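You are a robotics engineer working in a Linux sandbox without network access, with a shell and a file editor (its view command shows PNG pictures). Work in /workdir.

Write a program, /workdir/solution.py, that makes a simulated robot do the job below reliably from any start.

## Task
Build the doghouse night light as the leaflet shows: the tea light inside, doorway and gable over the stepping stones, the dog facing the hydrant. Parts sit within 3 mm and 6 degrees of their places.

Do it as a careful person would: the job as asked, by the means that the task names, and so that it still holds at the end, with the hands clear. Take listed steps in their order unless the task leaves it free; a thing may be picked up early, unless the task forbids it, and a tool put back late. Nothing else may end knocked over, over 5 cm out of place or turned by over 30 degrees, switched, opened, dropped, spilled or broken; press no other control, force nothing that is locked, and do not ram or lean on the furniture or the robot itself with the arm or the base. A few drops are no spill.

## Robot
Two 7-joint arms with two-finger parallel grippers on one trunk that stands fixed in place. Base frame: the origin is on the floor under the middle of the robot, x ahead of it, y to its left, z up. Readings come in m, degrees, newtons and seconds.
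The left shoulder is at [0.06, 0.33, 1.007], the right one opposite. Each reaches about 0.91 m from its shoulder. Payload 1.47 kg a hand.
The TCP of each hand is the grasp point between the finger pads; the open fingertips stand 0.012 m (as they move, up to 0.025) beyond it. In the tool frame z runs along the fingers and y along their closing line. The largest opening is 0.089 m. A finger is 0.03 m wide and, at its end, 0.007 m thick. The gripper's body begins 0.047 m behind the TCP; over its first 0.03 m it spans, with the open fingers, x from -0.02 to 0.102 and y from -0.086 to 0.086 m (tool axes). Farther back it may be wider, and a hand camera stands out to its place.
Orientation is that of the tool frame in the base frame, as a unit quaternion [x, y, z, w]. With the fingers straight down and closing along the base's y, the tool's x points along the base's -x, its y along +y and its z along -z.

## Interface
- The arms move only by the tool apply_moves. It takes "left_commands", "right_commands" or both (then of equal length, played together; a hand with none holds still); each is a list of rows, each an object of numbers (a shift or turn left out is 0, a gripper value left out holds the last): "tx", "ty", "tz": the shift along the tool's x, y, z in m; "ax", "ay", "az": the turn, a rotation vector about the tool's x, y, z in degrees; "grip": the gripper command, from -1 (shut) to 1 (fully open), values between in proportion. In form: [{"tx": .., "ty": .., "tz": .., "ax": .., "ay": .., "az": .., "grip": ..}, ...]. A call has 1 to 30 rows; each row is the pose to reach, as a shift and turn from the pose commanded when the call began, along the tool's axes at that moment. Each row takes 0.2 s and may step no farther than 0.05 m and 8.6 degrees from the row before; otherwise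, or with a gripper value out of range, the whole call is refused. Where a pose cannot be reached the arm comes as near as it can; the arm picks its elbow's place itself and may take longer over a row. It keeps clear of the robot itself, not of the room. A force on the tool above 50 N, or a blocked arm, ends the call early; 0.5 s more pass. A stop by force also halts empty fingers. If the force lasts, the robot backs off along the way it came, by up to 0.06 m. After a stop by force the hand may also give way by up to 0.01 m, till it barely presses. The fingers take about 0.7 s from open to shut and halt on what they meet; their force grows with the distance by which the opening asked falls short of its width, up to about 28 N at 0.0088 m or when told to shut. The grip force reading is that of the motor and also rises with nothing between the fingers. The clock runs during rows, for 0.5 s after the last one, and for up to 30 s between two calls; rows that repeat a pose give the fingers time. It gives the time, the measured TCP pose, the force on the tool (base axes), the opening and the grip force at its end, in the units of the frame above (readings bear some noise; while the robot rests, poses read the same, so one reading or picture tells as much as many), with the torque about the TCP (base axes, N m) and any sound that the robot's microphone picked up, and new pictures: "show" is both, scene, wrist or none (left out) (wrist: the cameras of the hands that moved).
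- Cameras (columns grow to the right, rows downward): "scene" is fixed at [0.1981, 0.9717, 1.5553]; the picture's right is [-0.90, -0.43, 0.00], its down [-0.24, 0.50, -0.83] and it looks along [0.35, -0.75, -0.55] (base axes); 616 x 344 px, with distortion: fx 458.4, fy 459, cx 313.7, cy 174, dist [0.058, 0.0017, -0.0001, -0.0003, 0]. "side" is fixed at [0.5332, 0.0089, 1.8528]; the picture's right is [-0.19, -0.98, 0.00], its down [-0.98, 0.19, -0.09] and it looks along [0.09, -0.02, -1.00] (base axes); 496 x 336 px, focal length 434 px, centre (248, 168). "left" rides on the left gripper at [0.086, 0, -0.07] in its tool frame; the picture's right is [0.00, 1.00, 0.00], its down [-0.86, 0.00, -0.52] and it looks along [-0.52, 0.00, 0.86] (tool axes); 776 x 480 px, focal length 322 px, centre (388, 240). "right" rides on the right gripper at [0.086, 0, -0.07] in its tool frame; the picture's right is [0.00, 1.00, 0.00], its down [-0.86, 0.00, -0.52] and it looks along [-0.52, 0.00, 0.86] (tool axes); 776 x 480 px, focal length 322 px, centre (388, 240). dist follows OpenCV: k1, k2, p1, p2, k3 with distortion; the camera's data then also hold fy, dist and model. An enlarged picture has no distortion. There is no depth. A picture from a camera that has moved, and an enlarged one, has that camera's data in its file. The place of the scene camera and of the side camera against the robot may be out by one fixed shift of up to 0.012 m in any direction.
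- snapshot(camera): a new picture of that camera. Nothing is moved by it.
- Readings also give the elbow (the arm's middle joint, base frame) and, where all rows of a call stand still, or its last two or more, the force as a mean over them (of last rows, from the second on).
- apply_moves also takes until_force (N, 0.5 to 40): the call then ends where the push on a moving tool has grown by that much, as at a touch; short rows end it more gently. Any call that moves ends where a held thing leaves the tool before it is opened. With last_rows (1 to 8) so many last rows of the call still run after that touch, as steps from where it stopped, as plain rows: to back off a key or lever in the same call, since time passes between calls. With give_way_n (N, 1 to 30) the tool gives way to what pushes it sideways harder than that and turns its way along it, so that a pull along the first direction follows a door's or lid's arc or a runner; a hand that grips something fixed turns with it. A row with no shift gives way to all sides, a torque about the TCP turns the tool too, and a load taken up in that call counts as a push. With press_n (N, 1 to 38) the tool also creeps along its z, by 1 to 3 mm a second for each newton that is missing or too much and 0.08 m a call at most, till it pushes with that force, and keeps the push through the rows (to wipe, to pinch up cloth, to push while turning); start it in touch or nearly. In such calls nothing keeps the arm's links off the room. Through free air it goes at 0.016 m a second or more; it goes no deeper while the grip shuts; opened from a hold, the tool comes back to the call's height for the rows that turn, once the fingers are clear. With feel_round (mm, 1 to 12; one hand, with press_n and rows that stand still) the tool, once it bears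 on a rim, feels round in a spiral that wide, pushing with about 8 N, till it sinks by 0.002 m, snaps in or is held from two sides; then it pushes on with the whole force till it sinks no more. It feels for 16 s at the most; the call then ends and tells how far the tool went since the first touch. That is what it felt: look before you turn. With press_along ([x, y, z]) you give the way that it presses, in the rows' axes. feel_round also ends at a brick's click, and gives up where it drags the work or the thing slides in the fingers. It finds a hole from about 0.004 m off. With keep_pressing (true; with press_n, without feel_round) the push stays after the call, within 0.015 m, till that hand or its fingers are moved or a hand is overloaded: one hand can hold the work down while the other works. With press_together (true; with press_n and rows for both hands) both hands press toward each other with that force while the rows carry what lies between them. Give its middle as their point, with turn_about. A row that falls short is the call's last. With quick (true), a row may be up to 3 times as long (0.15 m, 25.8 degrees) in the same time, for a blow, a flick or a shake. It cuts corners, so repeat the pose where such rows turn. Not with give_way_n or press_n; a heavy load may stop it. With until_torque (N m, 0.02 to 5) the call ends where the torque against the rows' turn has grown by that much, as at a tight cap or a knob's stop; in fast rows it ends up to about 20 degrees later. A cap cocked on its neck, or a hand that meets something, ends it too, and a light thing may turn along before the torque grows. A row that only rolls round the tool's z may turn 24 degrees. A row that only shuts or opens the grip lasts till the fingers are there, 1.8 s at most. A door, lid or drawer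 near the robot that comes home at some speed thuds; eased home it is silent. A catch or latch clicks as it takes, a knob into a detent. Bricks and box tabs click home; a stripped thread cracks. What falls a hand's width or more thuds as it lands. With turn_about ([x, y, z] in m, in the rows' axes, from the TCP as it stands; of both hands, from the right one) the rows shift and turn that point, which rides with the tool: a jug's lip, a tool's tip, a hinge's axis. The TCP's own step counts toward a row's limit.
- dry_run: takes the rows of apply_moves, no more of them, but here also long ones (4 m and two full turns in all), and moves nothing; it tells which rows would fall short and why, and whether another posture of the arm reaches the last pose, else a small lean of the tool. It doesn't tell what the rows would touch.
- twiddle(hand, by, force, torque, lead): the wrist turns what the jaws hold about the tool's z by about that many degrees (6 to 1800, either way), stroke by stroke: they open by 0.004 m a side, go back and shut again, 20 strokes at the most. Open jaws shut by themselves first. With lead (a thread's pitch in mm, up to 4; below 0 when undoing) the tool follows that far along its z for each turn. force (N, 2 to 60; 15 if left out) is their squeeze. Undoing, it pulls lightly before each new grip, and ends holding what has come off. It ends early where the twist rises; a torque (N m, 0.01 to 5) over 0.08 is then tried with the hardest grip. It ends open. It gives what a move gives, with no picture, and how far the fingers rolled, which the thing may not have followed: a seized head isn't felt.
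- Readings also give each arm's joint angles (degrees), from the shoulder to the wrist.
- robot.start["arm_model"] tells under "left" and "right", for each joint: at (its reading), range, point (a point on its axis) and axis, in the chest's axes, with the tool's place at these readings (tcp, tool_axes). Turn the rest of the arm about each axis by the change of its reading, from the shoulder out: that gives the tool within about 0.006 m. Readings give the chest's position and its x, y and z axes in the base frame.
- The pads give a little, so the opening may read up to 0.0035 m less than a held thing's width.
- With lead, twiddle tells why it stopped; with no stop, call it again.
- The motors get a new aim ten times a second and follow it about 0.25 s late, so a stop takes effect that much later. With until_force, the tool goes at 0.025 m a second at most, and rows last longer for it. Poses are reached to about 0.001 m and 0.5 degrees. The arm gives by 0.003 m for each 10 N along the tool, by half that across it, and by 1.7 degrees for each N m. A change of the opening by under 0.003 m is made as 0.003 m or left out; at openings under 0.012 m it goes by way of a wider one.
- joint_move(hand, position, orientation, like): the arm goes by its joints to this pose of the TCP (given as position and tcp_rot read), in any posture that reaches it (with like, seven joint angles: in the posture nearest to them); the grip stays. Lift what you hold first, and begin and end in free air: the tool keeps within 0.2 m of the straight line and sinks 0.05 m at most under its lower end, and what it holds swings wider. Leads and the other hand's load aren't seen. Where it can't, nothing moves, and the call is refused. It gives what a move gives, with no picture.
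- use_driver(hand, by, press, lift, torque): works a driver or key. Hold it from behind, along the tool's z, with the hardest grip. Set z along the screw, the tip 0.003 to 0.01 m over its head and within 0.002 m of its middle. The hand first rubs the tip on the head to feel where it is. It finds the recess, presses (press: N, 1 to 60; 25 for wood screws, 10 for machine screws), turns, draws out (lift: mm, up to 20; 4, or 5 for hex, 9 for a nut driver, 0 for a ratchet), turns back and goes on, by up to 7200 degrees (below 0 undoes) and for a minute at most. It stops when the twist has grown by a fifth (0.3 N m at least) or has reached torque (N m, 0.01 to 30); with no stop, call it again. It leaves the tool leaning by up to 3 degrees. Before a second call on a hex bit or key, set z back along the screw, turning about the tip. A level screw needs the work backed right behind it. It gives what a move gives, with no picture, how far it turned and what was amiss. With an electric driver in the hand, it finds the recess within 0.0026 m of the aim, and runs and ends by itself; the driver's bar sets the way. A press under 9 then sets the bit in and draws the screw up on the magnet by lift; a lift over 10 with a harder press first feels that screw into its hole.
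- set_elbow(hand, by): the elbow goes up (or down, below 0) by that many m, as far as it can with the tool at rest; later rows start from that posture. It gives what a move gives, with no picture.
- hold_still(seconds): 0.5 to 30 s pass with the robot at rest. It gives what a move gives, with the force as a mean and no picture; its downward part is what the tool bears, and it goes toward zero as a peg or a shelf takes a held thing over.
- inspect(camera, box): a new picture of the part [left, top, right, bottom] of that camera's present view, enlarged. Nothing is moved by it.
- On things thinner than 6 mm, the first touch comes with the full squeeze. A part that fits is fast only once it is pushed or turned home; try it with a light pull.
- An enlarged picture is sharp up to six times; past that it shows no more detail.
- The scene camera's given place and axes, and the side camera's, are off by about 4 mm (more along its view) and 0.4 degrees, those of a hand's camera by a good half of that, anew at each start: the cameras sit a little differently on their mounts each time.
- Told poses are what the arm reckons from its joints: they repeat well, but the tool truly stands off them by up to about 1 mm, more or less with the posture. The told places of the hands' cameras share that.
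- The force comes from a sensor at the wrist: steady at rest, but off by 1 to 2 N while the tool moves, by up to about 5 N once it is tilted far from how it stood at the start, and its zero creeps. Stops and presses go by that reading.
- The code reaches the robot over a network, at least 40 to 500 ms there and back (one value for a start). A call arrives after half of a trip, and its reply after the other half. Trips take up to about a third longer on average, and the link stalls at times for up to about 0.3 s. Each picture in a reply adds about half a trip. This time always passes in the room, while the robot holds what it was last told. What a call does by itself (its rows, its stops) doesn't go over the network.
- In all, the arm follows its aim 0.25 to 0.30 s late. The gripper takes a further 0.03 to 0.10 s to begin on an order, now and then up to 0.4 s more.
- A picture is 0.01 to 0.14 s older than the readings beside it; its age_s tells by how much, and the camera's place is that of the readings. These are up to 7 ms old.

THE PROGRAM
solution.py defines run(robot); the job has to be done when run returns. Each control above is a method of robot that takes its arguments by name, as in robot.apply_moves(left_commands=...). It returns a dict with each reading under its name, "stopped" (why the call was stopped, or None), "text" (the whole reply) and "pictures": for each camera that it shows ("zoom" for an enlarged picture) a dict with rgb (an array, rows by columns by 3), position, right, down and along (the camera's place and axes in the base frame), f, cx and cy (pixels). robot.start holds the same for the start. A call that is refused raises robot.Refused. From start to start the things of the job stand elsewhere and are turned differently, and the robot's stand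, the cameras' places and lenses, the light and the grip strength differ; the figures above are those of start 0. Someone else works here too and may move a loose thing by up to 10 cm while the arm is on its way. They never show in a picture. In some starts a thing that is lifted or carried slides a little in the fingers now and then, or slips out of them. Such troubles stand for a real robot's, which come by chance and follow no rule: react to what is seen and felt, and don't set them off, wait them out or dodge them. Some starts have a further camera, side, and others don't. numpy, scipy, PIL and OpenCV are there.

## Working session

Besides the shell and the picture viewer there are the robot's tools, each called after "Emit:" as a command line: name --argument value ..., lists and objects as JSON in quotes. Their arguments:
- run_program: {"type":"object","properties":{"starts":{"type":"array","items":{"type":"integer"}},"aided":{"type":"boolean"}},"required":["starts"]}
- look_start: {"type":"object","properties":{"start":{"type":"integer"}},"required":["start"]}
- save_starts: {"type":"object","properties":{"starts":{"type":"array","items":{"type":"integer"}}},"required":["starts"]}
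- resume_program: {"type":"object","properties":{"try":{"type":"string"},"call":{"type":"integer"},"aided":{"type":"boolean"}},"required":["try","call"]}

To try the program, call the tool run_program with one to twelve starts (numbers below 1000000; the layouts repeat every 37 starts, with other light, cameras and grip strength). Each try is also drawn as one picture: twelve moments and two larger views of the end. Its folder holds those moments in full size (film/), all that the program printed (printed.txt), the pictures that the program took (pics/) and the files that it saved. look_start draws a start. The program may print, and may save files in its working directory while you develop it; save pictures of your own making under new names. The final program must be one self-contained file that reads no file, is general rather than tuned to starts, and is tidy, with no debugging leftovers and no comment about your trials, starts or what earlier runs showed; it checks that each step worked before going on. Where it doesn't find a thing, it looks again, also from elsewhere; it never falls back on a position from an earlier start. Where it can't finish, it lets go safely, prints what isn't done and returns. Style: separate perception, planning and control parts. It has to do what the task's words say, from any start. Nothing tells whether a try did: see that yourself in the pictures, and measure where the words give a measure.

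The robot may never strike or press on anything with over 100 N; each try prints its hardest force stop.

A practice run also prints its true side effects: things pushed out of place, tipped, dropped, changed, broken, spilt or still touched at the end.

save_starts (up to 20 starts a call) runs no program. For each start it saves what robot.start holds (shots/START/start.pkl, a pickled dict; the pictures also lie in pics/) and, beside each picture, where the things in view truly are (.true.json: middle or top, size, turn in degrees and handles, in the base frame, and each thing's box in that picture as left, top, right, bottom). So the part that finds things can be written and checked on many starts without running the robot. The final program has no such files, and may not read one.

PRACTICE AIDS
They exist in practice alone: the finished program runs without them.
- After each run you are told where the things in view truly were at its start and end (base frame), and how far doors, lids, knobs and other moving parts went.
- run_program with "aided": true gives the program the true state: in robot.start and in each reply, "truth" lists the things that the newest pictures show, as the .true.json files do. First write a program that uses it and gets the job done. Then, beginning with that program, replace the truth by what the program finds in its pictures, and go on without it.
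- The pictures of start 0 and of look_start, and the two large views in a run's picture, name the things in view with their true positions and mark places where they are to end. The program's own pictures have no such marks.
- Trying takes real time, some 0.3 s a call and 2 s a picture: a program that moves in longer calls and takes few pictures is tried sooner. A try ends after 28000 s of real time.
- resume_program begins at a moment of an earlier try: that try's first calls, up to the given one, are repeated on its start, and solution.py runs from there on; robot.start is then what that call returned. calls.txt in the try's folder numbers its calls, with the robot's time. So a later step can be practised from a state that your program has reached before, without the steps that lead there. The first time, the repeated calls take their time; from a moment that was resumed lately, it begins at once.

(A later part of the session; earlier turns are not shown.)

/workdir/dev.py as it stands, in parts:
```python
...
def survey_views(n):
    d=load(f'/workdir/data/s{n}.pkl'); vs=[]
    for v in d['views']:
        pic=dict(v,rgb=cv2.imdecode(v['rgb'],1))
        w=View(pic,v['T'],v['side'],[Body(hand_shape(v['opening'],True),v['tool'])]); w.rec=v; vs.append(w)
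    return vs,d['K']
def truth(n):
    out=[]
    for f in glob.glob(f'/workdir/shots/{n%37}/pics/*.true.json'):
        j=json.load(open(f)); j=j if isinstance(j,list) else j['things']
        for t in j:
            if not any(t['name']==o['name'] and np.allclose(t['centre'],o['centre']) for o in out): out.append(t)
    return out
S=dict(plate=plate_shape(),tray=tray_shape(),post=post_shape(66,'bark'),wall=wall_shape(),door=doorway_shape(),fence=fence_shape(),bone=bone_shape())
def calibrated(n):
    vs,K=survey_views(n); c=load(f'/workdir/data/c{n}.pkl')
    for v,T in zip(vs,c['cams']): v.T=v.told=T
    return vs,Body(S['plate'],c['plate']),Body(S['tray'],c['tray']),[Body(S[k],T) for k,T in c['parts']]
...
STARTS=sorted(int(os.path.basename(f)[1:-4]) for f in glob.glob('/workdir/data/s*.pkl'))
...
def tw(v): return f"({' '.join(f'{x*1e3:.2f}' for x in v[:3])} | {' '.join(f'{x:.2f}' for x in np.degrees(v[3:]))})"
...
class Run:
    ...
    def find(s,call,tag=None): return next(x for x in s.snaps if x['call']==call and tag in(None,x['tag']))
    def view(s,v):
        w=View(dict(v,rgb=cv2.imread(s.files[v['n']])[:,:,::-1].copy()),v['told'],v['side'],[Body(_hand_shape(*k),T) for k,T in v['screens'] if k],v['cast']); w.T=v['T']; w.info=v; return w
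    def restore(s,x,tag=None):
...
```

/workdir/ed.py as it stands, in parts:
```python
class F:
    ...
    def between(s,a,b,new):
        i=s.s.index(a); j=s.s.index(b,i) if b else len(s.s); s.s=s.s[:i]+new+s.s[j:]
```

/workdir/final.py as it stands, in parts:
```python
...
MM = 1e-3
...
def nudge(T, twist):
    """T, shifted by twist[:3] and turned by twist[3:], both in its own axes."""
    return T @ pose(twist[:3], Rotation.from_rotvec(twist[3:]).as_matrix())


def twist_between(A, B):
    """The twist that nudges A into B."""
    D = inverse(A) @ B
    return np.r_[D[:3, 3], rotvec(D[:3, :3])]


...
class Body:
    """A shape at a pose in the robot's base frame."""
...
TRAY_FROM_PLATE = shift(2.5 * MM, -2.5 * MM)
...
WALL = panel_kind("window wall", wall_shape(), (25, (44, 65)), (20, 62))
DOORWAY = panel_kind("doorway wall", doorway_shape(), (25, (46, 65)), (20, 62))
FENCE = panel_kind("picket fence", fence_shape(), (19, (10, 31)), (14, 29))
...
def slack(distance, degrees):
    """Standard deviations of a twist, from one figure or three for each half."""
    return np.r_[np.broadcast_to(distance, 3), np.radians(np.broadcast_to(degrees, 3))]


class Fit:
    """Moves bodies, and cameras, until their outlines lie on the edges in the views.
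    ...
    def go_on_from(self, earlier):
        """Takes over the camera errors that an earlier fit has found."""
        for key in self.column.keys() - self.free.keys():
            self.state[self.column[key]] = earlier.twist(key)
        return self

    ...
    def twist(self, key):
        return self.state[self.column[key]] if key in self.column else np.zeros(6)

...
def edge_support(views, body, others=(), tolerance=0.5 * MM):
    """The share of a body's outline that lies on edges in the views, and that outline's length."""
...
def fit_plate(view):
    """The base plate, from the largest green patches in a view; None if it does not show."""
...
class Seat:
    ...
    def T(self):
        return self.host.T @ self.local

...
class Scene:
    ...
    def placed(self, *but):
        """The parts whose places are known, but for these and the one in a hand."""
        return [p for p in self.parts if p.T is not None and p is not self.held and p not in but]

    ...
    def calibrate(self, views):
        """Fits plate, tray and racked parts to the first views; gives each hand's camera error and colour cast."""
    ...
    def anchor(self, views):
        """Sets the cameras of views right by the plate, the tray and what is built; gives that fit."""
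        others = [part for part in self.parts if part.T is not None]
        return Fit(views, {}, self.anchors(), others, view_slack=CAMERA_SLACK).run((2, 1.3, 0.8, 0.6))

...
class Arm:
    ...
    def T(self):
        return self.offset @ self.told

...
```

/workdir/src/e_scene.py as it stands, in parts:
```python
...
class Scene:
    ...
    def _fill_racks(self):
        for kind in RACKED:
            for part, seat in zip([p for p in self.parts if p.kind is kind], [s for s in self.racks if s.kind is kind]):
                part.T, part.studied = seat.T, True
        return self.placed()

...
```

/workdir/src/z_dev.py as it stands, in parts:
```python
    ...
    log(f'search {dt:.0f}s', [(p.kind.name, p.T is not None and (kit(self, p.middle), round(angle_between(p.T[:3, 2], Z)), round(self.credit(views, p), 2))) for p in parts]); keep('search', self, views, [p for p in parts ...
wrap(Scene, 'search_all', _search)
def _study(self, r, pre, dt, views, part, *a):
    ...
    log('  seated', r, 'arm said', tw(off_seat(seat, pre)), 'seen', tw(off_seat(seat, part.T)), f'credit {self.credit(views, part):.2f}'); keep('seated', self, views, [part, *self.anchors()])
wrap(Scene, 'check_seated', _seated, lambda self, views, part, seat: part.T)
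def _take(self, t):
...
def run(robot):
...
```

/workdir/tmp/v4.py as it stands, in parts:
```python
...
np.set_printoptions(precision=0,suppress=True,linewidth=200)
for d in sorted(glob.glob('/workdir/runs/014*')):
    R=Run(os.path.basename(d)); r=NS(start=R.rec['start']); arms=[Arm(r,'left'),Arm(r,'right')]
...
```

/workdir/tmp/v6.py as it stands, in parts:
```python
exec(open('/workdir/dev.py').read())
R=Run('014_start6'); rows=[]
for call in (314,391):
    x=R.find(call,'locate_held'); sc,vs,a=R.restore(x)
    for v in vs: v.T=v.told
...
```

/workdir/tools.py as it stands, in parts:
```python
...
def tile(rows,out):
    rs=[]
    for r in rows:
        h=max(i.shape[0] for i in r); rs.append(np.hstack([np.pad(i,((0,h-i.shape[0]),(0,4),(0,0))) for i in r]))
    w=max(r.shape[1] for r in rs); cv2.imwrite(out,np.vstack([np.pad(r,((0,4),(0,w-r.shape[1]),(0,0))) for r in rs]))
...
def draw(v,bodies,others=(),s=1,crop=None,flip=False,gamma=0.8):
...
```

View /workdir/tmp/a.png

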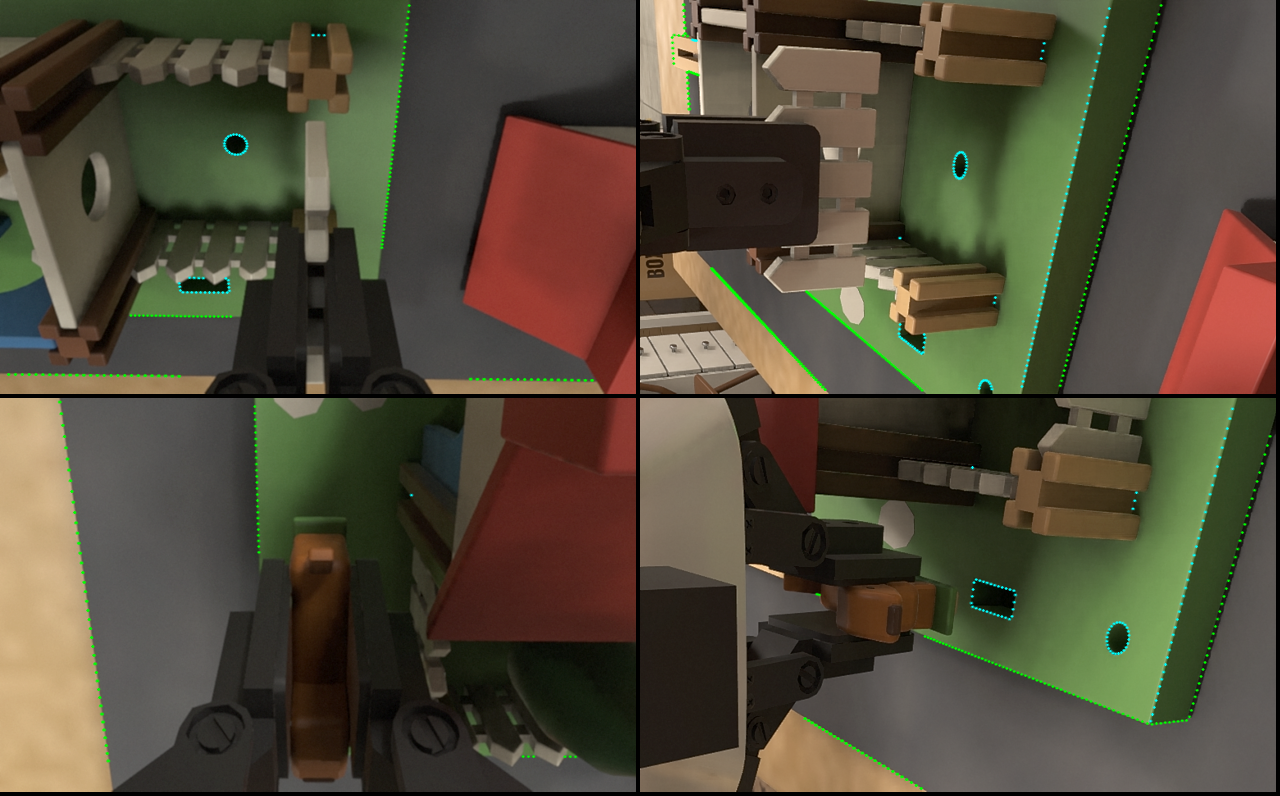

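```bash
cd /workdir && cat > tmp/v7.py <<'EOF'
exec(open('/workdir/dev.py').read())
out=[]
for d in sorted(glob.glob('/workdir/runs/014*'))[::2]:
  R=Run(os.path.basename(d))
  for x in [x for x in R.snaps if x['tag'] in('locate_held','review','study','check_seated')]:
    sc,vs,a=R.restore(x)
    if x['tag'] in('study','check_seated'): sc.anchor(vs)
    s,L=edge_support(vs,sc.plate,[sc.tray]+[p for p in sc.parts if p.T is not None])
    if L>0.05: out.append((round(s,2),round(L,2),d[-7:],x['call'],x['tag']))
out.sort(); print(len(out)); print(*out[:22],sep='\n'); print(np.percentile([o[0] for o in out],[10,25,50,90]))
EOF
python3 tmp/v7.py; grep -c "aim None" runs/014*/log.txt; grep -h -B12 "aim None" runs/014*/log.txt | grep TAKE | cut -c1-120
```

```text
290
(np.float64(0.16), np.float64(0.13), 'start25', 231, 'review')
(np.float64(0.26), np.float64(0.05), 'start25', 770, 'study')
(np.float64(0.28), np.float64(0.17), 'start25', 418, 'review')
(np.float64(0.29), np.float64(0.14), 'start25', 288, 'review')
(np.float64(0.41), np.float64(0.16), 'start25', 94, 'locate_held')
(np.float64(0.49), np.float64(0.49), 'start25', 744, 'study')
(np.float64(0.55), np.float64(0.25), 'start15', 374, 'review')
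(np.float64(0.58), np.float64(0.36), 'start25', 630, 'locate_held')
(np.float64(0.58), np.float64(0.88), 'start25', 203, 'locate_held')
(np.float64(0.58), np.float64(0.89), 'start25', 200, 'locate_held')
(np.float64(0.59), np.float64(0.41), 'start25', 447, 'locate_held')
(np.float64(0.61), np.float64(0.93), 'start25', 180, 'locate_held')
(np.float64(0.63), np.float64(0.38), 'start25', 346, 'locate_held')
(np.float64(0.63), np.float64(0.41), 'start25', 636, 'locate_held')
(np.float64(0.63), np.float64(0.42), 'start25', 633, 'locate_held')
(np.float64(0.64), np.float64(0.32), 'start25', 352, 'check_seated')
(np.float64(0.64), np.float64(0.39), 'start25', 456, 'check_seated')
(np.float64(0.64), np.float64(0.65), 'start25', 189, 'check_seated')
(np.float64(0.65), np.float64(0.93), 'start25', 183, 'locate_held')
(np.float64(0.66), np.float64(0.21), '_start0', 310, 'review')
(np.float64(0.66), np.float64(0.27), '_start0', 343, 'locate_held')
(np.float64(0.66), np.float64(0.51), 'start25', 104, 'study')
[0.689 0.84  0.92  0.96 ]
runs/014_start0/log.txt:1
runs/014_start1/log.txt:0
runs/014_start15/log.txt:0
runs/014_start2/log.txt:0
runs/014_start25/log.txt:4
runs/014_start3/log.txt:0
runs/014_start4/log.txt:4
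runs/014_start6/log.txt:1
[122 339s] TAKE house post right at [95, -345, 22] w18 lean 0/0 cost 2.4 -> seat [-40, -35, 0]
[81 250s] TAKE tea light right at [161, -400, -12] w38 lean 0/0 cost 5.2 -> seat [-3, 3, -4]
[189 480s] TAKE house post right at [95, -345, 23] w18 lean 0/0 cost 2.4 -> seat [-40, -35, 0]
[725 1696s] TAKE dog left at [-85, 241, 7] w14 lean 30/30 cost 4.1 -> seat [-75, -60, 0]
[450 1118s] TAKE dog left at [-40, 216, 4] w14 lean 14/15 cost 3.2 -> seat [-75, -60, 0]
[57 179s] TAKE tea light right at [-60, -381, 0] w38 lean 1/0 cost 5.7 -> seat [-3, 3, -4]
```

```bash
cd /workdir && cat > tmp/v5.py <<'EOF'
exec(open('/workdir/dev.py').read())
R=Run('014_start25'); rows=[]
for x in [x for x in R.snaps if x['tag']=='locate_held'][:24:2]:
    sc,vs,a=R.restore(x)
    for v in vs: v.T=v.told
    P0,T0=sc.plate.T,sc.tray.T
    others=[p for p in sc.parts if p.T is not None]
    f=Fit(vs,{},[sc.tray,sc.plate],others,view_slack=slack(3*MM,.35)).run((6,4,3,2,1.3,.8,.6))
    print(x['call'],sc.held.kind.name,[(v.hand,tw(f.twist(v)),f'{edge_support([v],sc.plate,others)[0]:.2f}') for v in vs])
x=R.find(28,'calibrate'); sc,vs,a=R.restore(R.find(28,'search_all'))
for v in vs: print(v.hand,tw(twist_between(v.told,v.T)),'%.2f %.2f'%edge_support([v],sc.plate,sc.placed()),'%.2f %.2f'%edge_support([v],sc.tray,sc.placed()+[sc.plate]))
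sc,vs,a=R.restore(231,'review'); rows.append([draw(vs[0],[sc.plate,sc.tray],sc.placed(),s=.8)])
sc,vs,a=R.restore(200,'locate_held'); rows[0].append(draw(vs[1],[sc.plate,sc.tray],sc.placed(),s=.8))
tile(rows,'/workdir/tmp/a.png')
EOF
python3 tmp/v5.py; grep -h calibrate runs/014*/log.txt | sed 's/, dtype=float32//g' | cut -c1-200
```

```text
90 tea light [('right', '(0.82 -0.87 -0.06 | -0.01 -0.11 -0.02)', '0.95')]
115 tea light [('left', '(-1.62 0.96 0.70 | -0.06 -0.04 -0.08)', '0.98'), ('right', '(-2.51 -2.27 -0.89 | -0.18 -0.04 0.02)', '0.98')]
136 house post [('right', '(-1.89 -3.20 -1.77 | -0.20 -0.02 -0.03)', '0.97'), ('left', '(2.88 0.58 3.81 | 0.04 -0.04 -0.10)', '0.92')]
161 house post [('right', '(1.04 -3.11 -1.37 | -0.14 -0.17 -0.03)', '0.96'), ('left', '(3.05 0.98 3.87 | 0.09 -0.13 0.06)', '0.93')]
180 house post [('right', '(0.44 -2.82 -1.47 | -0.03 -0.01 -0.03)', '0.96'), ('left', '(-1.32 5.32 5.85 | 0.00 0.10 0.05)', '0.96')]
200 house post [('right', '(1.15 -2.84 -1.04 | -0.12 -0.16 -0.05)', '0.97'), ('left', '(-7.13 8.26 -12.93 | 0.39 0.41 0.21)', '0.45')]
211 house post [('right', '(1.13 -3.12 -1.11 | -0.09 -0.15 -0.04)', '0.96'), ('left', '(-3.15 0.95 0.60 | 0.02 0.07 0.04)', '0.93')]
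218 house post [('right', '(1.09 -2.74 -1.17 | -0.04 -0.14 -0.03)', '0.97')]
239 window wall [('left', '(-0.11 5.88 3.24 | 0.05 0.13 0.03)', '0.93'), ('right', '(-1.76 -1.48 -2.03 | -0.11 -0.06 -0.08)', '0.95')]
258 window wall [('left', '(2.17 2.77 1.60 | 0.02 -0.01 -0.07)', '0.93'), ('right', '(-1.78 -1.32 -2.02 | -0.09 -0.04 -0.08)', '0.93')]
279 window wall [('left', '(2.14 2.78 1.40 | 0.07 -0.05 -0.06)', '0.94'), ('right', '(-1.91 -2.40 -1.77 | -0.25 -0.05 -0.05)', '0.95')]
313 fence post [('right', '(0.12 -2.72 -1.44 | 0.16 0.13 -0.07)', '0.99'), ('left', '(-0.03 -0.50 2.08 | 0.06 -0.13 -0.05)', '0.97')]
left (-0.17 -0.99 5.06 | -0.08 0.17 0.02) 0.96 0.71 0.98 1.97
left (0.69 -4.86 -1.40 | 0.06 0.30 0.12) 0.19 0.21 0.67 1.40
left (-0.82 0.39 4.98 | -0.22 0.15 0.05) 0.86 0.02 0.94 1.43
left (-1.94 -1.85 4.75 | -0.14 0.04 0.03) 0.98 1.07 0.98 1.63
left (-3.10 -3.22 6.85 | -0.17 0.08 0.06) 0.97 0.86 0.98 1.57
right (0.67 8.03 -0.50 | -0.15 0.23 0.21) 0.67 0.62 0.88 1.75
right (0.79 4.09 0.41 | -0.01 0.14 0.20) 0.96 0.57 0.70 1.33
right (0.74 3.16 -1.56 | 0.03 0.09 0.19) 0.82 0.68 0.90 1.65
right (1.70 3.33 -0.56 | -0.04 0.10 0.14) 0.97 0.61 0.88 1.78
right (0.46 3.94 -0.19 | 0.01 0.20 0.19) 0.00 0.00 0.88 2.01
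right (0.48 2.85 -1.42 | 0.07 0.20 0.16) 0.00 0.00 0.75 1.39
right (0.26 3.96 0.65 | -0.07 0.15 0.18) 0.00 0.00 0.80 1.46
[29 81s] calibrate {'right': ('(0.12 1.42 2.09 | 0.10 -0.10 0.15)', array([ 0.03, -0.  , -0.14])), 'left': ('(0.47 1.67 0.76 | -0.05 -0.05 0.04)', array([ 0.01,  0.01, -0.15]))} plate [647.87   8.22 7
[28 71s] calibrate {'left': ('(2.04 -0.53 -0.77 | -0.02 -0.07 0.11)', array([-0.03,  0.02, -0.07])), 'right': ('(0.82 -1.06 2.80 | -0.10 -0.18 0.11)', array([-0.05,  0.02, -0.2 ]))} plate [647.29 107.
[29 74s] calibrate {'right': ('(-1.76 1.24 0.93 | -0.09 -0.20 0.12)', array([ 0.03, -0.02, -0.03])), 'left': ('(0.45 0.59 -0.42 | 0.18 0.00 0.10)', array([ 0.  ,  0.03, -0.06]))} plate [647.42 -41.15 
[28 70s] calibrate {'left': ('(0.16 1.33 -2.20 | -0.28 -0.11 -0.02)', array([-0.02,  0.  ,  0.03])), 'right': ('(0.83 1.81 0.66 | -0.04 0.00 -0.18)', array([ 0.03, -0.03, -0.24]))} plate [598.37  58.1
[28 69s] calibrate {'right': ('(0.72 4.16 -0.45 | -0.02 0.16 0.18)', array([ 0.02, -0.01,  0.02])), 'left': ('(-1.06 -2.08 4.00 | -0.11 0.15 0.06)', array([-0.03,  0.04,  0.06]))} plate [597.79 105.11
[28 76s] calibrate {'right': ('(0.16 1.89 1.71 | -0.24 0.51 -0.11)', array([-0.01,  0.01, -0.06])), 'left': ('(-0.45 -2.91 -3.47 | -0.32 -0.19 0.07)', array([ 0.03, -0.  ,  0.02]))} plate [596.83   7.
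[28 80s] calibrate {'right': ('(1.41 0.11 1.30 | 0.04 0.14 0.16)', array([ 0.06, -0.03, -0.14])), 'left': ('(0.19 -1.09 -0.21 | 0.03 0.10 -0.10)', array([-0.01, -0.01,  0.03]))} plate [597.85   8.01 7
[29 77s] calibrate {'left': ('(-2.31 2.23 -1.99 | 0.07 0.01 -0.26)', array([-0.  , -0.  , -0.03])), 'right': ('(-0.55 -0.46 -1.04 | 0.19 0.30 -0.12)', array([ 0.04, -0.04, -0.02]))} plate [598.    58.
```

View /workdir/tmp/a.png

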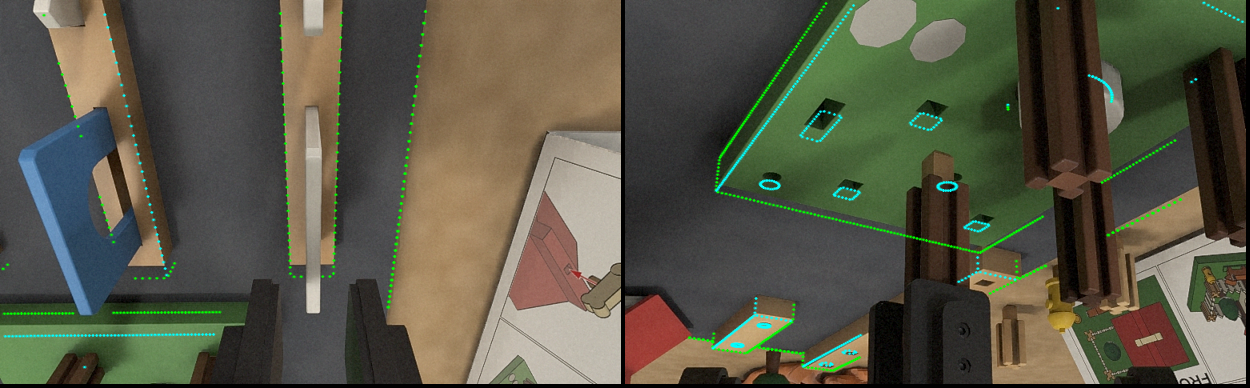

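```bash
cd /workdir && ls runs | tr '\n' ' '; cat > tmp/cal.py <<'EOF'
exec(open('/workdir/dev.py').read())
def plate_truth(n):
    t=[x for x in truth(n) if x['name']=='doorway wall'][0]; c=np.array(t['centre'])*1e3
    return np.array([c[0]-5-2.5,c[1]-150+2.5,771])
sets=[]
for d in sorted(glob.glob('/workdir/runs/01[34]*')):
    R=Run(os.path.basename(d)); n=int(d.split('start')[1]); x=next(x for x in R.snaps if x['tag']=='calibrate')
    sets.append((n,lambda R=R,x=x:([R.view(v) for v in x['views']],x['plate'])))
def old(n):
    vs,K=survey_views(n)
    for v in vs:
        p=fit_plate(v)
        if p: return vs,p.T
for n in STARTS: sets.append((n,lambda n=n:old(n)))
import sys
for n,get in sets:
    vs,P=get(); sc=Scene(Body(S['plate'],P)); t=time.time(); r=sc.calibrate(vs)
    sup=[edge_support([v],sc.tray,sc.placed()+[sc.plate])[0] for v in vs]
    dev=[np.linalg.norm(twist_between(nudge(v.told,r[v.hand][0]),v.T)[:3])*1e3 for v in vs]
    print(n,'start',np.round(P[:3,3]*1e3-plate_truth(n),1),'->',np.round(sc.plate.T[:3,3]*1e3-plate_truth(n),1),'sup min %.2f mean %.2f dev max %.1f'%(min(sup),np.mean(sup),max(dev)),len(vs),{h:tw(v[0]) for h,v in sorted(r.items())},f'{time.time()-t:.0f}s',flush=True)
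EOF
python3 tmp/cal.py
```

```text
002_start1 004_start0 005_start0 006_start0 007_start0 008_start0 009_start5 010_start0 010_start1 011_start0 011_start5 012_start1 012_start15 012_start16 012_start19 012_start2 012_start25 012_start28 012_start30 012_start31 012_start9 013_start1 014_start0 014_start1 014_start15 014_start2 014_start25 014_start3 014_start4 014_start6 1 start [-1.9  1.8 -0.9] -> [-0.3 -0.   0.8] sup min 0.68 mean 0.88 dev max 3.6 12 {'left': '(2.16 -0.47 -0.69 | -0.04 -0.07 0.12)', 'right': '(0.88 -1.03 2.81 | -0.10 -0.19 0.10)'} 7s
0 start [1.9 0.4 0.1] -> [ 0.4  0.7 -0.4] sup min 0.74 mean 0.87 dev max 2.0 12 {'left': '(0.47 1.67 0.76 | -0.05 -0.05 0.04)', 'right': '(0.12 1.42 2.09 | 0.10 -0.10 0.15)'} 6s
1 start [-1.5  2.  -0.8] -> [-0.2 -0.1  0.8] sup min 0.69 mean 0.88 dev max 3.6 12 {'left': '(2.04 -0.53 -0.77 | -0.02 -0.07 0.11)', 'right': '(0.82 -1.06 2.80 | -0.10 -0.18 0.11)'} 6s
15 start [-1.7  1.3 -1.8] -> [-0.1  1.3 -0.1] sup min 0.86 mean 0.92 dev max 3.5 12 {'left': '(0.45 0.59 -0.42 | 0.18 0.00 0.10)', 'right': '(-1.76 1.24 0.93 | -0.09 -0.20 0.12)'} 6s
2 start [ 4.6  0.5 -2. ] -> [0.9 0.6 0.3] sup min 0.80 mean 0.89 dev max 3.8 12 {'left': '(0.16 1.33 -2.20 | -0.28 -0.11 -0.02)', 'right': '(0.83 1.81 0.66 | -0.04 0.00 -0.18)'} 6s
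25 start [ 0.6 -0.1  7.7] -> [ 0.3 -2.4  2.1] sup min 0.67 mean 0.86 dev max 6.3 12 {'left': '(-1.06 -2.08 4.00 | -0.11 0.15 0.06)', 'right': '(0.72 4.16 -0.45 | -0.02 0.16 0.18)'} 6s
3 start [-1.3 -1.8 -2.1] -> [-0.7  0.1  1. ] sup min 0.79 mean 0.90 dev max 3.4 12 {'left': '(-0.45 -2.91 -3.47 | -0.32 -0.19 0.07)', 'right': '(0.16 1.89 1.71 | -0.24 0.51 -0.11)'} 6s
4 start [-1.8  0.8 -1.9] -> [ 0.4  0.5 -0.3] sup min 0.86 mean 0.93 dev max 1.4 12 {'left': '(0.19 -1.09 -0.21 | 0.03 0.10 -0.10)', 'right': '(1.41 0.11 1.30 | 0.04 0.14 0.16)'} 6s
6 start [ 1.3 -2.3 -1.7] -> [0.5 1.3 1.1] sup min 0.84 mean 0.91 dev max 3.3 12 {'left': '(-2.31 2.23 -1.99 | 0.07 0.01 -0.26)', 'right': '(-0.55 -0.46 -1.04 | 0.19 0.30 -0.12)'} 6s
0 start [ 2.   0.1 -0.3] -> [ 0.4  0.5 -0.3] sup min 0.78 mean 0.89 dev max 2.3 13 {'left': '(0.40 1.18 0.50 | -0.06 -0.05 0.05)', 'right': '(-0.01 1.57 2.11 | 0.03 -0.10 0.16)'} 7s
1 start [-0.8  2.  -0.6] -> [-0.2 -0.5  0.2] sup min 0.85 mean 0.91 dev max 0.6 13 {'left': '(2.46 -0.99 -0.42 | -0.07 -0.03 0.08)', 'right': '(0.67 -2.26 3.34 | -0.09 -0.16 0.08)'} 6s
2 start [ 3.6 -0.8 -2.5] -> [0.2 1.1 0.3] sup min 0.81 mean 0.90 dev max 3.7 13 {'left': '(-0.04 1.49 -1.97 | -0.38 -0.09 0.02)', 'right': '(0.40 1.59 0.43 | -0.03 -0.05 -0.15)'} 7s
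5 start [-1.4 -0.5  0. ] -> [-1.2  1.5  0.4] sup min 0.74 mean 0.87 dev max 3.0 13 {'left': '(-2.77 -0.07 0.72 | -0.09 0.06 0.23)', 'right': '(-1.24 2.30 -2.23 | -0.10 -0.11 0.05)'} 7s
9 start [3.3 2.5 2. ] -> [0.4 0.4 0.4] sup min 0.84 mean 0.91 dev max 3.3 13 {'left': '(1.07 1.11 3.44 | -0.19 0.14 -0.30)', 'right': '(1.35 0.49 0.37 | -0.04 -0.30 -0.40)'} 7s
15 start [-1.5  1.5 -1. ] -> [-0.3  1.4  0. ] sup min 0.87 mean 0.93 dev max 3.5 13 {'left': '(0.55 0.36 -0.77 | 0.18 -0.02 0.16)', 'right': '(-2.12 1.14 0.83 | -0.07 -0.29 0.15)'} 7s
16 start [-0.2 -1.4  1.8] -> [0.3 0.2 1.3] sup min 0.85 mean 0.92 dev max 3.4 13 {'left': '(-1.41 0.09 0.42 | 0.00 -0.09 0.16)', 'right': '(-2.48 1.06 -0.95 | 0.04 0.12 -0.09)'} 7s
19 start [-3.4  1.9 -4.4] -> [-0.7  0.9  0.2] sup min 0.74 mean 0.89 dev max 3.1 13 {'left': '(0.88 -1.45 -4.70 | -0.08 0.21 -0.16)', 'right': '(1.06 -0.26 -0.93 | 0.01 0.00 -0.13)'} 6s
25 start [2.8 1.7 7.1] -> [-0.7  0.3  0.6] sup min 0.76 mean 0.88 dev max 3.4 13 {'left': '(-1.86 0.46 7.76 | -0.15 0.17 0.01)', 'right': '(-0.02 1.65 -0.10 | -0.11 0.11 0.18)'} 7s
28 start [-1.3  0.9  1.1] -> [-0.1  0.9  0.1] sup min 0.86 mean 0.93 dev max 2.0 13 {'left': '(-1.06 -0.73 0.89 | 0.03 0.01 0.14)', 'right': '(2.94 1.78 2.68 | -0.02 -0.27 0.03)'} 7s
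30 start [-0.7  1.1  0.3] -> [ 0.  -0.1 -0.1] sup min 0.78 mean 0.91 dev max 3.6 13 {'left': '(0.59 -0.62 0.76 | 0.12 0.00 -0.03)', 'right': '(0.38 -0.39 -1.10 | 0.16 -0.02 -0.13)'} 7s
31 start [-0.4 -2.  -0.6] -> [0.2 0.5 0.3] sup min 0.81 mean 0.93 dev max 1.1 13 {'left': '(-2.12 0.86 -1.06 | 0.00 0.01 -0.03)', 'right': '(1.68 1.48 2.15 | -0.12 0.09 -0.03)'} 7s
```

```bash
cd /workdir && cat > tmp/cal2.py <<'EOF'
exec(open('/workdir/tmp/cal.py').read().split('import sys')[0])
rows=[]
for n,get in (sets[2],sets[4],sets[8]):
    vs,P=get(); sc=Scene(Body(S['plate'],P)); r=sc.calibrate(vs); print(n)
    dev=[twist_between(nudge(v.told,r[v.hand][0]),v.T) for v in vs]
    print(' '.join(f"{v.hand[0]}{np.round(v.T[:3,:3]@d[:3]*1e3,1)} {edge_support([v],sc.tray,sc.placed()+[sc.plate])[0]:.2f} |" for v,d in zip(vs,dev)))
    i=int(np.argmax([np.linalg.norm(d[:3]) for d in dev])); rows.append(draw(vs[i],[sc.plate,sc.tray],sc.placed(),s=.82))
    if n==1: i=int(np.argmin([edge_support([v],sc.tray,sc.placed()+[sc.plate])[0] for v in vs])); rows.append(draw(vs[i],[sc.plate,sc.tray],sc.placed(),s=.82))
tile([rows[:2],rows[2:]],'/workdir/tmp/a.png')
EOF
python3 tmp/cal2.py
```

```text
1
l[ 0.4  0.7 -0.2] 0.96 | l[0.3 0.  0.6] 0.79 | l[-0.1  1.1 -0.2] 0.96 | l[-0.5  0.6  0.4] 0.91 | l[-0.6  0.3  0.6] 0.87 | r[-0.4 -3.6  0.1] 0.84 | r[ 0.2  0.7 -0.2] 0.69 | r[ 0.7  0.6 -0.6] 0.92 | r[ 0.6  0.6 -0.7] 0.90 | r[-0.1 -0.1  0. ] 0.96 | r[-0.4 -0.3 -0.1] 0.85 | r[-0.  -0.4  0.4] 0.88 |
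2
l[-0.1  0.4  0. ] 0.99 | l[ 0.5 -0.3 -0.2] 0.86 | l[ 0.   0.4 -0. ] 0.96 | l[-0.2  0.2  0.4] 0.93 | l[-0.1  0.1  0.3] 0.92 | r[-0.3 -3.8  0.1] 0.84 | r[-0.   0.6 -0.2] 0.92 | r[0.2 0.6 0.5] 0.87 | r[-0.3 -0.2 -0.5] 0.84 | r[-0.1  0.4 -0.6] 0.91 | r[0.1 0.7 0.2] 0.80 | r[ 0.3  0.7 -0.2] 0.87 |
6
l[0.  0.7 0.3] 0.94 | l[ 0.2 -1.  -0.8] 0.87 | l[0.4 0.8 0. ] 0.90 | l[-0.9  0.2  0.4] 0.97 | l[-0.5  0.2  1.3] 0.96 | r[-0.3 -3.3  0.1] 0.88 | r[-0.2  1.2 -0.6] 0.97 | r[ 0.6  0.2 -0.3] 0.94 | r[0.5 0.3 0.8] 0.88 | r[-0.   0.  -0.3] 0.96 | r[-0.3  0.1 -0.6] 0.84 | r[ 0.6  0.6 -0.5] 0.88 |
```

View /workdir/tmp/a.png

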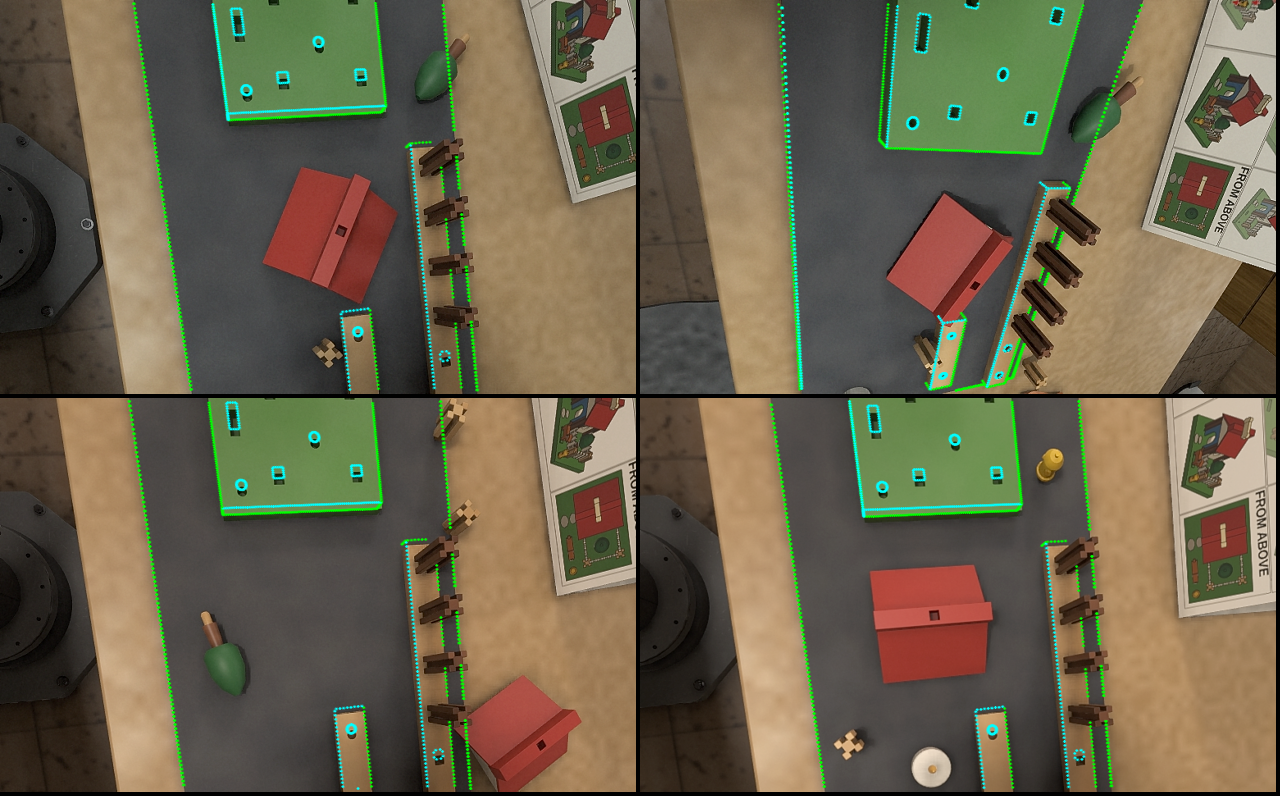

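```bash
cd /workdir && python3 - <<'EOF'
from ed import F
with F('e_scene') as f:
    f.between("        cameras = dict(view_slack=slack(0.7 * MM, 0.1)", "        self.table.T = self.tray.T\n        casts", '''        mounts, level = slack((3 * MM, 3 * MM, 5 * MM), 0.35), slack(8 * MM, (0.05, 0.05, 1))
        fit = Fit(views, {self.plate: level}, mount_slack=mounts).run((12, 8, 5, 3))
        self.tray.T = self.plate.T @ TRAY_FROM_PLATE
        for each, reaches in ((None, (6, 4, 3, 2, 1.5)), (slack(0.7 * MM, 0.1), (1.3, 1.0, 0.8))):
            fit = Fit(views, {self.plate: level, self.tray: level}, (), self._fill_racks(), each, mounts).go_on_from(fit)
            fit.run(reaches)
''')
EOF
cat ed.py; sed -n '/def calibrate/,/def _fill/p' src/e_scene.py; python3 tmp/cal.py | cut -c1-190
```

```text
class F:
    def __init__(s,n): s.p=f'/workdir/src/{n}.py'; s.s=open(s.p).read()
    def __enter__(s): return s
    def __exit__(s,t,*a):
        if t is None: open(s.p,'w').write(s.s)
    def rep(s,a,b,n=1):
        assert s.s.count(a)>=1,('missing',a); assert n is None or s.s.count(a)==n,('count',s.s.count(a),a); s.s=s.s.replace(a,b)
    def between(s,a,b,new):
        i=s.s.index(a); j=s.s.index(b,i) if b else len(s.s); s.s=s.s[:i]+new+s.s[j:]
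    def calibrate(self, views):
        """Fits plate, tray and racked parts to the first views; gives each hand's camera error and colour cast."""
        mounts, level = slack((3 * MM, 3 * MM, 5 * MM), 0.35), slack(8 * MM, (0.05, 0.05, 1))
        fit = Fit(views, {self.plate: level}, mount_slack=mounts).run((12, 8, 5, 3))
        self.tray.T = self.plate.T @ TRAY_FROM_PLATE
        for each, reaches in ((None, (6, 4, 3, 2, 1.5)), (slack(0.7 * MM, 0.1), (1.3, 1.0, 0.8))):
            fit = Fit(views, {self.plate: level, self.tray: level}, (), self._fill_racks(), each, mounts).go_on_from(fit)
            fit.run(reaches)
        self.table.T = self.tray.T
        casts = {hand: colour_cast([v for v in views if v.hand == hand], [self.plate, self.tray])
                 for hand in {view.hand for view in views}}
        for view in views:
            view.cast = casts[view.hand]
        self.leaflet = fit_leaflet(views, self.tray) or self.leaflet
        self.review(views, self._fill_racks(), slack(0.5 * MM, 1))
        return {hand: (fit.twist(hand), cast) for hand, cast in casts.items()}

    def _fill_racks(self):
1 start [-1.9  1.8 -0.9] -> [-0.1 -0.5  0.3] sup min 0.68 mean 0.89 dev max 0.6 12 {'left': '(2.32 -0.92 -0.40 | -0.06 -0.07 0.11)', 'right': '(0.94 -2.10 3.25 | -0.10 -0.20 0.10)'} 7s
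0 start [1.9 0.4 0.1] -> [ 0.4  0.3 -0. ] sup min 0.74 mean 0.87 dev max 0.5 12 {'left': '(0.52 1.34 0.02 | -0.00 -0.03 0.07)', 'right': '(0.17 1.80 1.91 | 0.10 -0.12 0.17)'} 7s
1 start [-1.5  2.  -0.8] -> [-0.1 -0.6  0.3] sup min 0.70 mean 0.89 dev max 0.6 12 {'left': '(2.21 -0.91 -0.43 | -0.04 -0.07 0.11)', 'right': '(0.87 -2.13 3.21 | -0.11 -0.19 0.11)'} 7s
15 start [-1.7  1.3 -1.8] -> [-0.3  0.5 -0.2] sup min 0.86 mean 0.93 dev max 0.8 12 {'left': '(0.77 0.10 -0.66 | 0.23 0.02 0.12)', 'right': '(-1.98 0.71 1.02 | -0.09 -0.21 0.13)'} 7s
2 start [ 4.6  0.5 -2. ] -> [0.4 0.4 0.1] sup min 0.80 mean 0.90 dev max 0.5 12 {'left': '(0.36 1.24 -2.08 | -0.31 -0.10 -0.02)', 'right': '(0.55 1.26 0.85 | -0.01 -0.04 -0.18)'} 7s
25 start [ 0.6 -0.1  7.7] -> [-0.8 -0.2  0.1] sup min 0.70 mean 0.89 dev max 0.8 12 {'left': '(-1.85 0.36 8.06 | -0.07 0.19 0.05)', 'right': '(-0.39 0.52 0.08 | -0.12 0.12 0.16)'} 7s
3 start [-1.3 -1.8 -2.1] -> [-0.7 -0.4  0.2] sup min 0.80 mean 0.91 dev max 1.1 12 {'left': '(-0.21 -3.38 -2.98 | -0.35 -0.19 0.05)', 'right': '(0.22 0.64 2.37 | -0.25 0.51 -0.12)'} 7s
4 start [-1.8  0.8 -1.9] -> [ 0.3  0.3 -0.4] sup min 0.86 mean 0.93 dev max 1.5 12 {'left': '(0.18 -1.08 -0.06 | 0.05 0.11 -0.10)', 'right': '(1.36 0.16 1.14 | 0.04 0.16 0.16)'} 7s
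6 start [ 1.3 -2.3 -1.7] -> [0.7 0.4 0.6] sup min 0.84 mean 0.92 dev max 0.6 12 {'left': '(-1.91 1.58 -1.98 | 0.13 0.01 -0.25)', 'right': '(-0.37 -1.47 -0.67 | 0.19 0.29 -0.11)'} 6s
0 start [ 2.   0.1 -0.3] -> [ 0.5  0.2 -0.1] sup min 0.78 mean 0.89 dev max 0.8 13 {'left': '(0.50 1.11 0.07 | -0.00 -0.05 0.08)', 'right': '(0.06 1.63 1.98 | 0.03 -0.11 0.17)'} 7s
1 start [-0.8  2.  -0.6] -> [-0.2 -0.6  0.2] sup min 0.85 mean 0.91 dev max 0.6 13 {'left': '(2.45 -1.00 -0.36 | -0.07 -0.02 0.07)', 'right': '(0.65 -2.23 3.28 | -0.08 -0.16 0.07)'} 7s
2 start [ 3.6 -0.8 -2.5] -> [0.1 0.5 0.1] sup min 0.83 mean 0.90 dev max 0.6 13 {'left': '(0.13 1.29 -2.03 | -0.33 -0.07 0.03)', 'right': '(0.22 1.00 0.60 | -0.02 -0.06 -0.15)'} 7s
5 start [-1.4 -0.5  0. ] -> [-1.2  0.5 -0.3] sup min 0.76 mean 0.88 dev max 1.5 13 {'left': '(-2.64 -0.32 1.13 | -0.02 0.09 0.23)', 'right': '(-1.20 1.18 -1.91 | -0.09 -0.11 0.05)'} 7s
9 start [3.3 2.5 2. ] -> [-0.4 -0.2  0.1] sup min 0.39 mean 0.88 dev max 1.4 13 {'left': '(1.45 0.96 3.54 | -0.16 0.14 -0.24)', 'right': '(0.47 -0.08 0.66 | -0.01 -0.41 -0.38)'} 7s
15 start [-1.5  1.5 -1. ] -> [-0.3  0.4 -0.5] sup min 0.86 mean 0.93 dev max 1.0 13 {'left': '(0.69 -0.01 -0.47 | 0.24 -0.00 0.16)', 'right': '(-2.07 0.16 1.10 | -0.07 -0.28 0.14)'} 7s
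16 start [-0.2 -1.4  1.8] -> [ 0.4 -0.4  0.6] sup min 0.84 mean 0.93 dev max 0.8 13 {'left': '(-1.36 -0.20 1.05 | 0.00 -0.09 0.15)', 'right': '(-2.65 -0.13 -0.43 | 0.04 0.13 -0.10)'} 7s
19 start [-3.4  1.9 -4.4] -> [-0.6 -0.1 -0.2] sup min 0.74 mean 0.90 dev max 0.9 13 {'left': '(0.98 -1.74 -4.53 | -0.01 0.24 -0.14)', 'right': '(1.15 -1.15 -0.80 | 0.01 0.00 -0.13)'} 7s
25 start [2.8 1.7 7.1] -> [-0.8 -0.3  0.2] sup min 0.76 mean 0.89 dev max 0.9 13 {'left': '(-1.76 0.21 7.94 | -0.09 0.19 0.04)', 'right': '(-0.16 0.96 0.15 | -0.12 0.10 0.18)'} 8s
28 start [-1.3  0.9  1.1] -> [-0.1  0.4  0.3] sup min 0.86 mean 0.93 dev max 0.7 13 {'left': '(-0.97 -0.76 0.55 | 0.10 0.02 0.16)', 'right': '(2.93 1.95 2.42 | -0.05 -0.28 0.03)'} 7s
30 start [-0.7  1.1  0.3] -> [-0.1 -0.2 -0.2] sup min 0.78 mean 0.92 dev max 1.0 13 {'left': '(0.71 -0.66 0.81 | 0.11 -0.00 -0.05)', 'right': '(0.26 -1.03 -0.97 | 0.18 -0.02 -0.14)'} 7s
31 start [-0.4 -2.  -0.6] -> [0.2 0.4 0.3] sup min 0.81 mean 0.93 dev max 1.1 13 {'left': '(-2.14 0.87 -1.04 | 0.01 0.01 -0.03)', 'right': '(1.67 1.51 2.11 | -0.12 0.09 -0.03)'} 7s
```

```bash
cd /workdir && ls && wc -l src/*.py && cat mk.sh && cat ed.py
```

```text
data
dev.py
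ed.py
final.py
lib0.py
mk.sh
mos.py
pics
replay.py
runs
shots
solution.py
src
src_bak1
start0
stitch.py
tmp
tools.py
    93 src/a_geom.py
   165 src/b_shape.py
   201 src/c_kit.py
   204 src/d_fit.py
   350 src/e_find.py
   249 src/e_scene.py
    54 src/explore.py
   131 src/f_robot.py
   166 src/g_motion.py
   240 src/h_plan.py
   220 src/i_arm.py
   324 src/j_build.py
    54 src/kin.py
   101 src/z_dev.py
  2552 total
#!/bin/bash
cd /workdir/src; F="a_geom.py b_shape.py c_kit.py d_fit.py e_find.py e_scene.py f_robot.py g_motion.py h_plan.py i_arm.py j_build.py"
cat $F > ../final.py
if [ "$1" = final ]; then cp ../final.py ../solution.py; else cat ../final.py z_dev.py $2 > ../solution.py; fi
python3 -c "import ast;ast.parse(open('/workdir/solution.py').read())"; wc -l ../solution.py
class F:
    def __init__(s,n): s.p=f'/workdir/src/{n}.py'; s.s=open(s.p).read()
    def __enter__(s): return s
    def __exit__(s,t,*a):
        if t is None: open(s.p,'w').write(s.s)
    def rep(s,a,b,n=1):
        assert s.s.count(a)>=1,('missing',a); assert n is None or s.s.count(a)==n,('count',s.s.count(a),a); s.s=s.s.replace(a,b)
    def between(s,a,b,new):
        i=s.s.index(a); j=s.s.index(b,i) if b else len(s.s); s.s=s.s[:i]+new+s.s[j:]
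```

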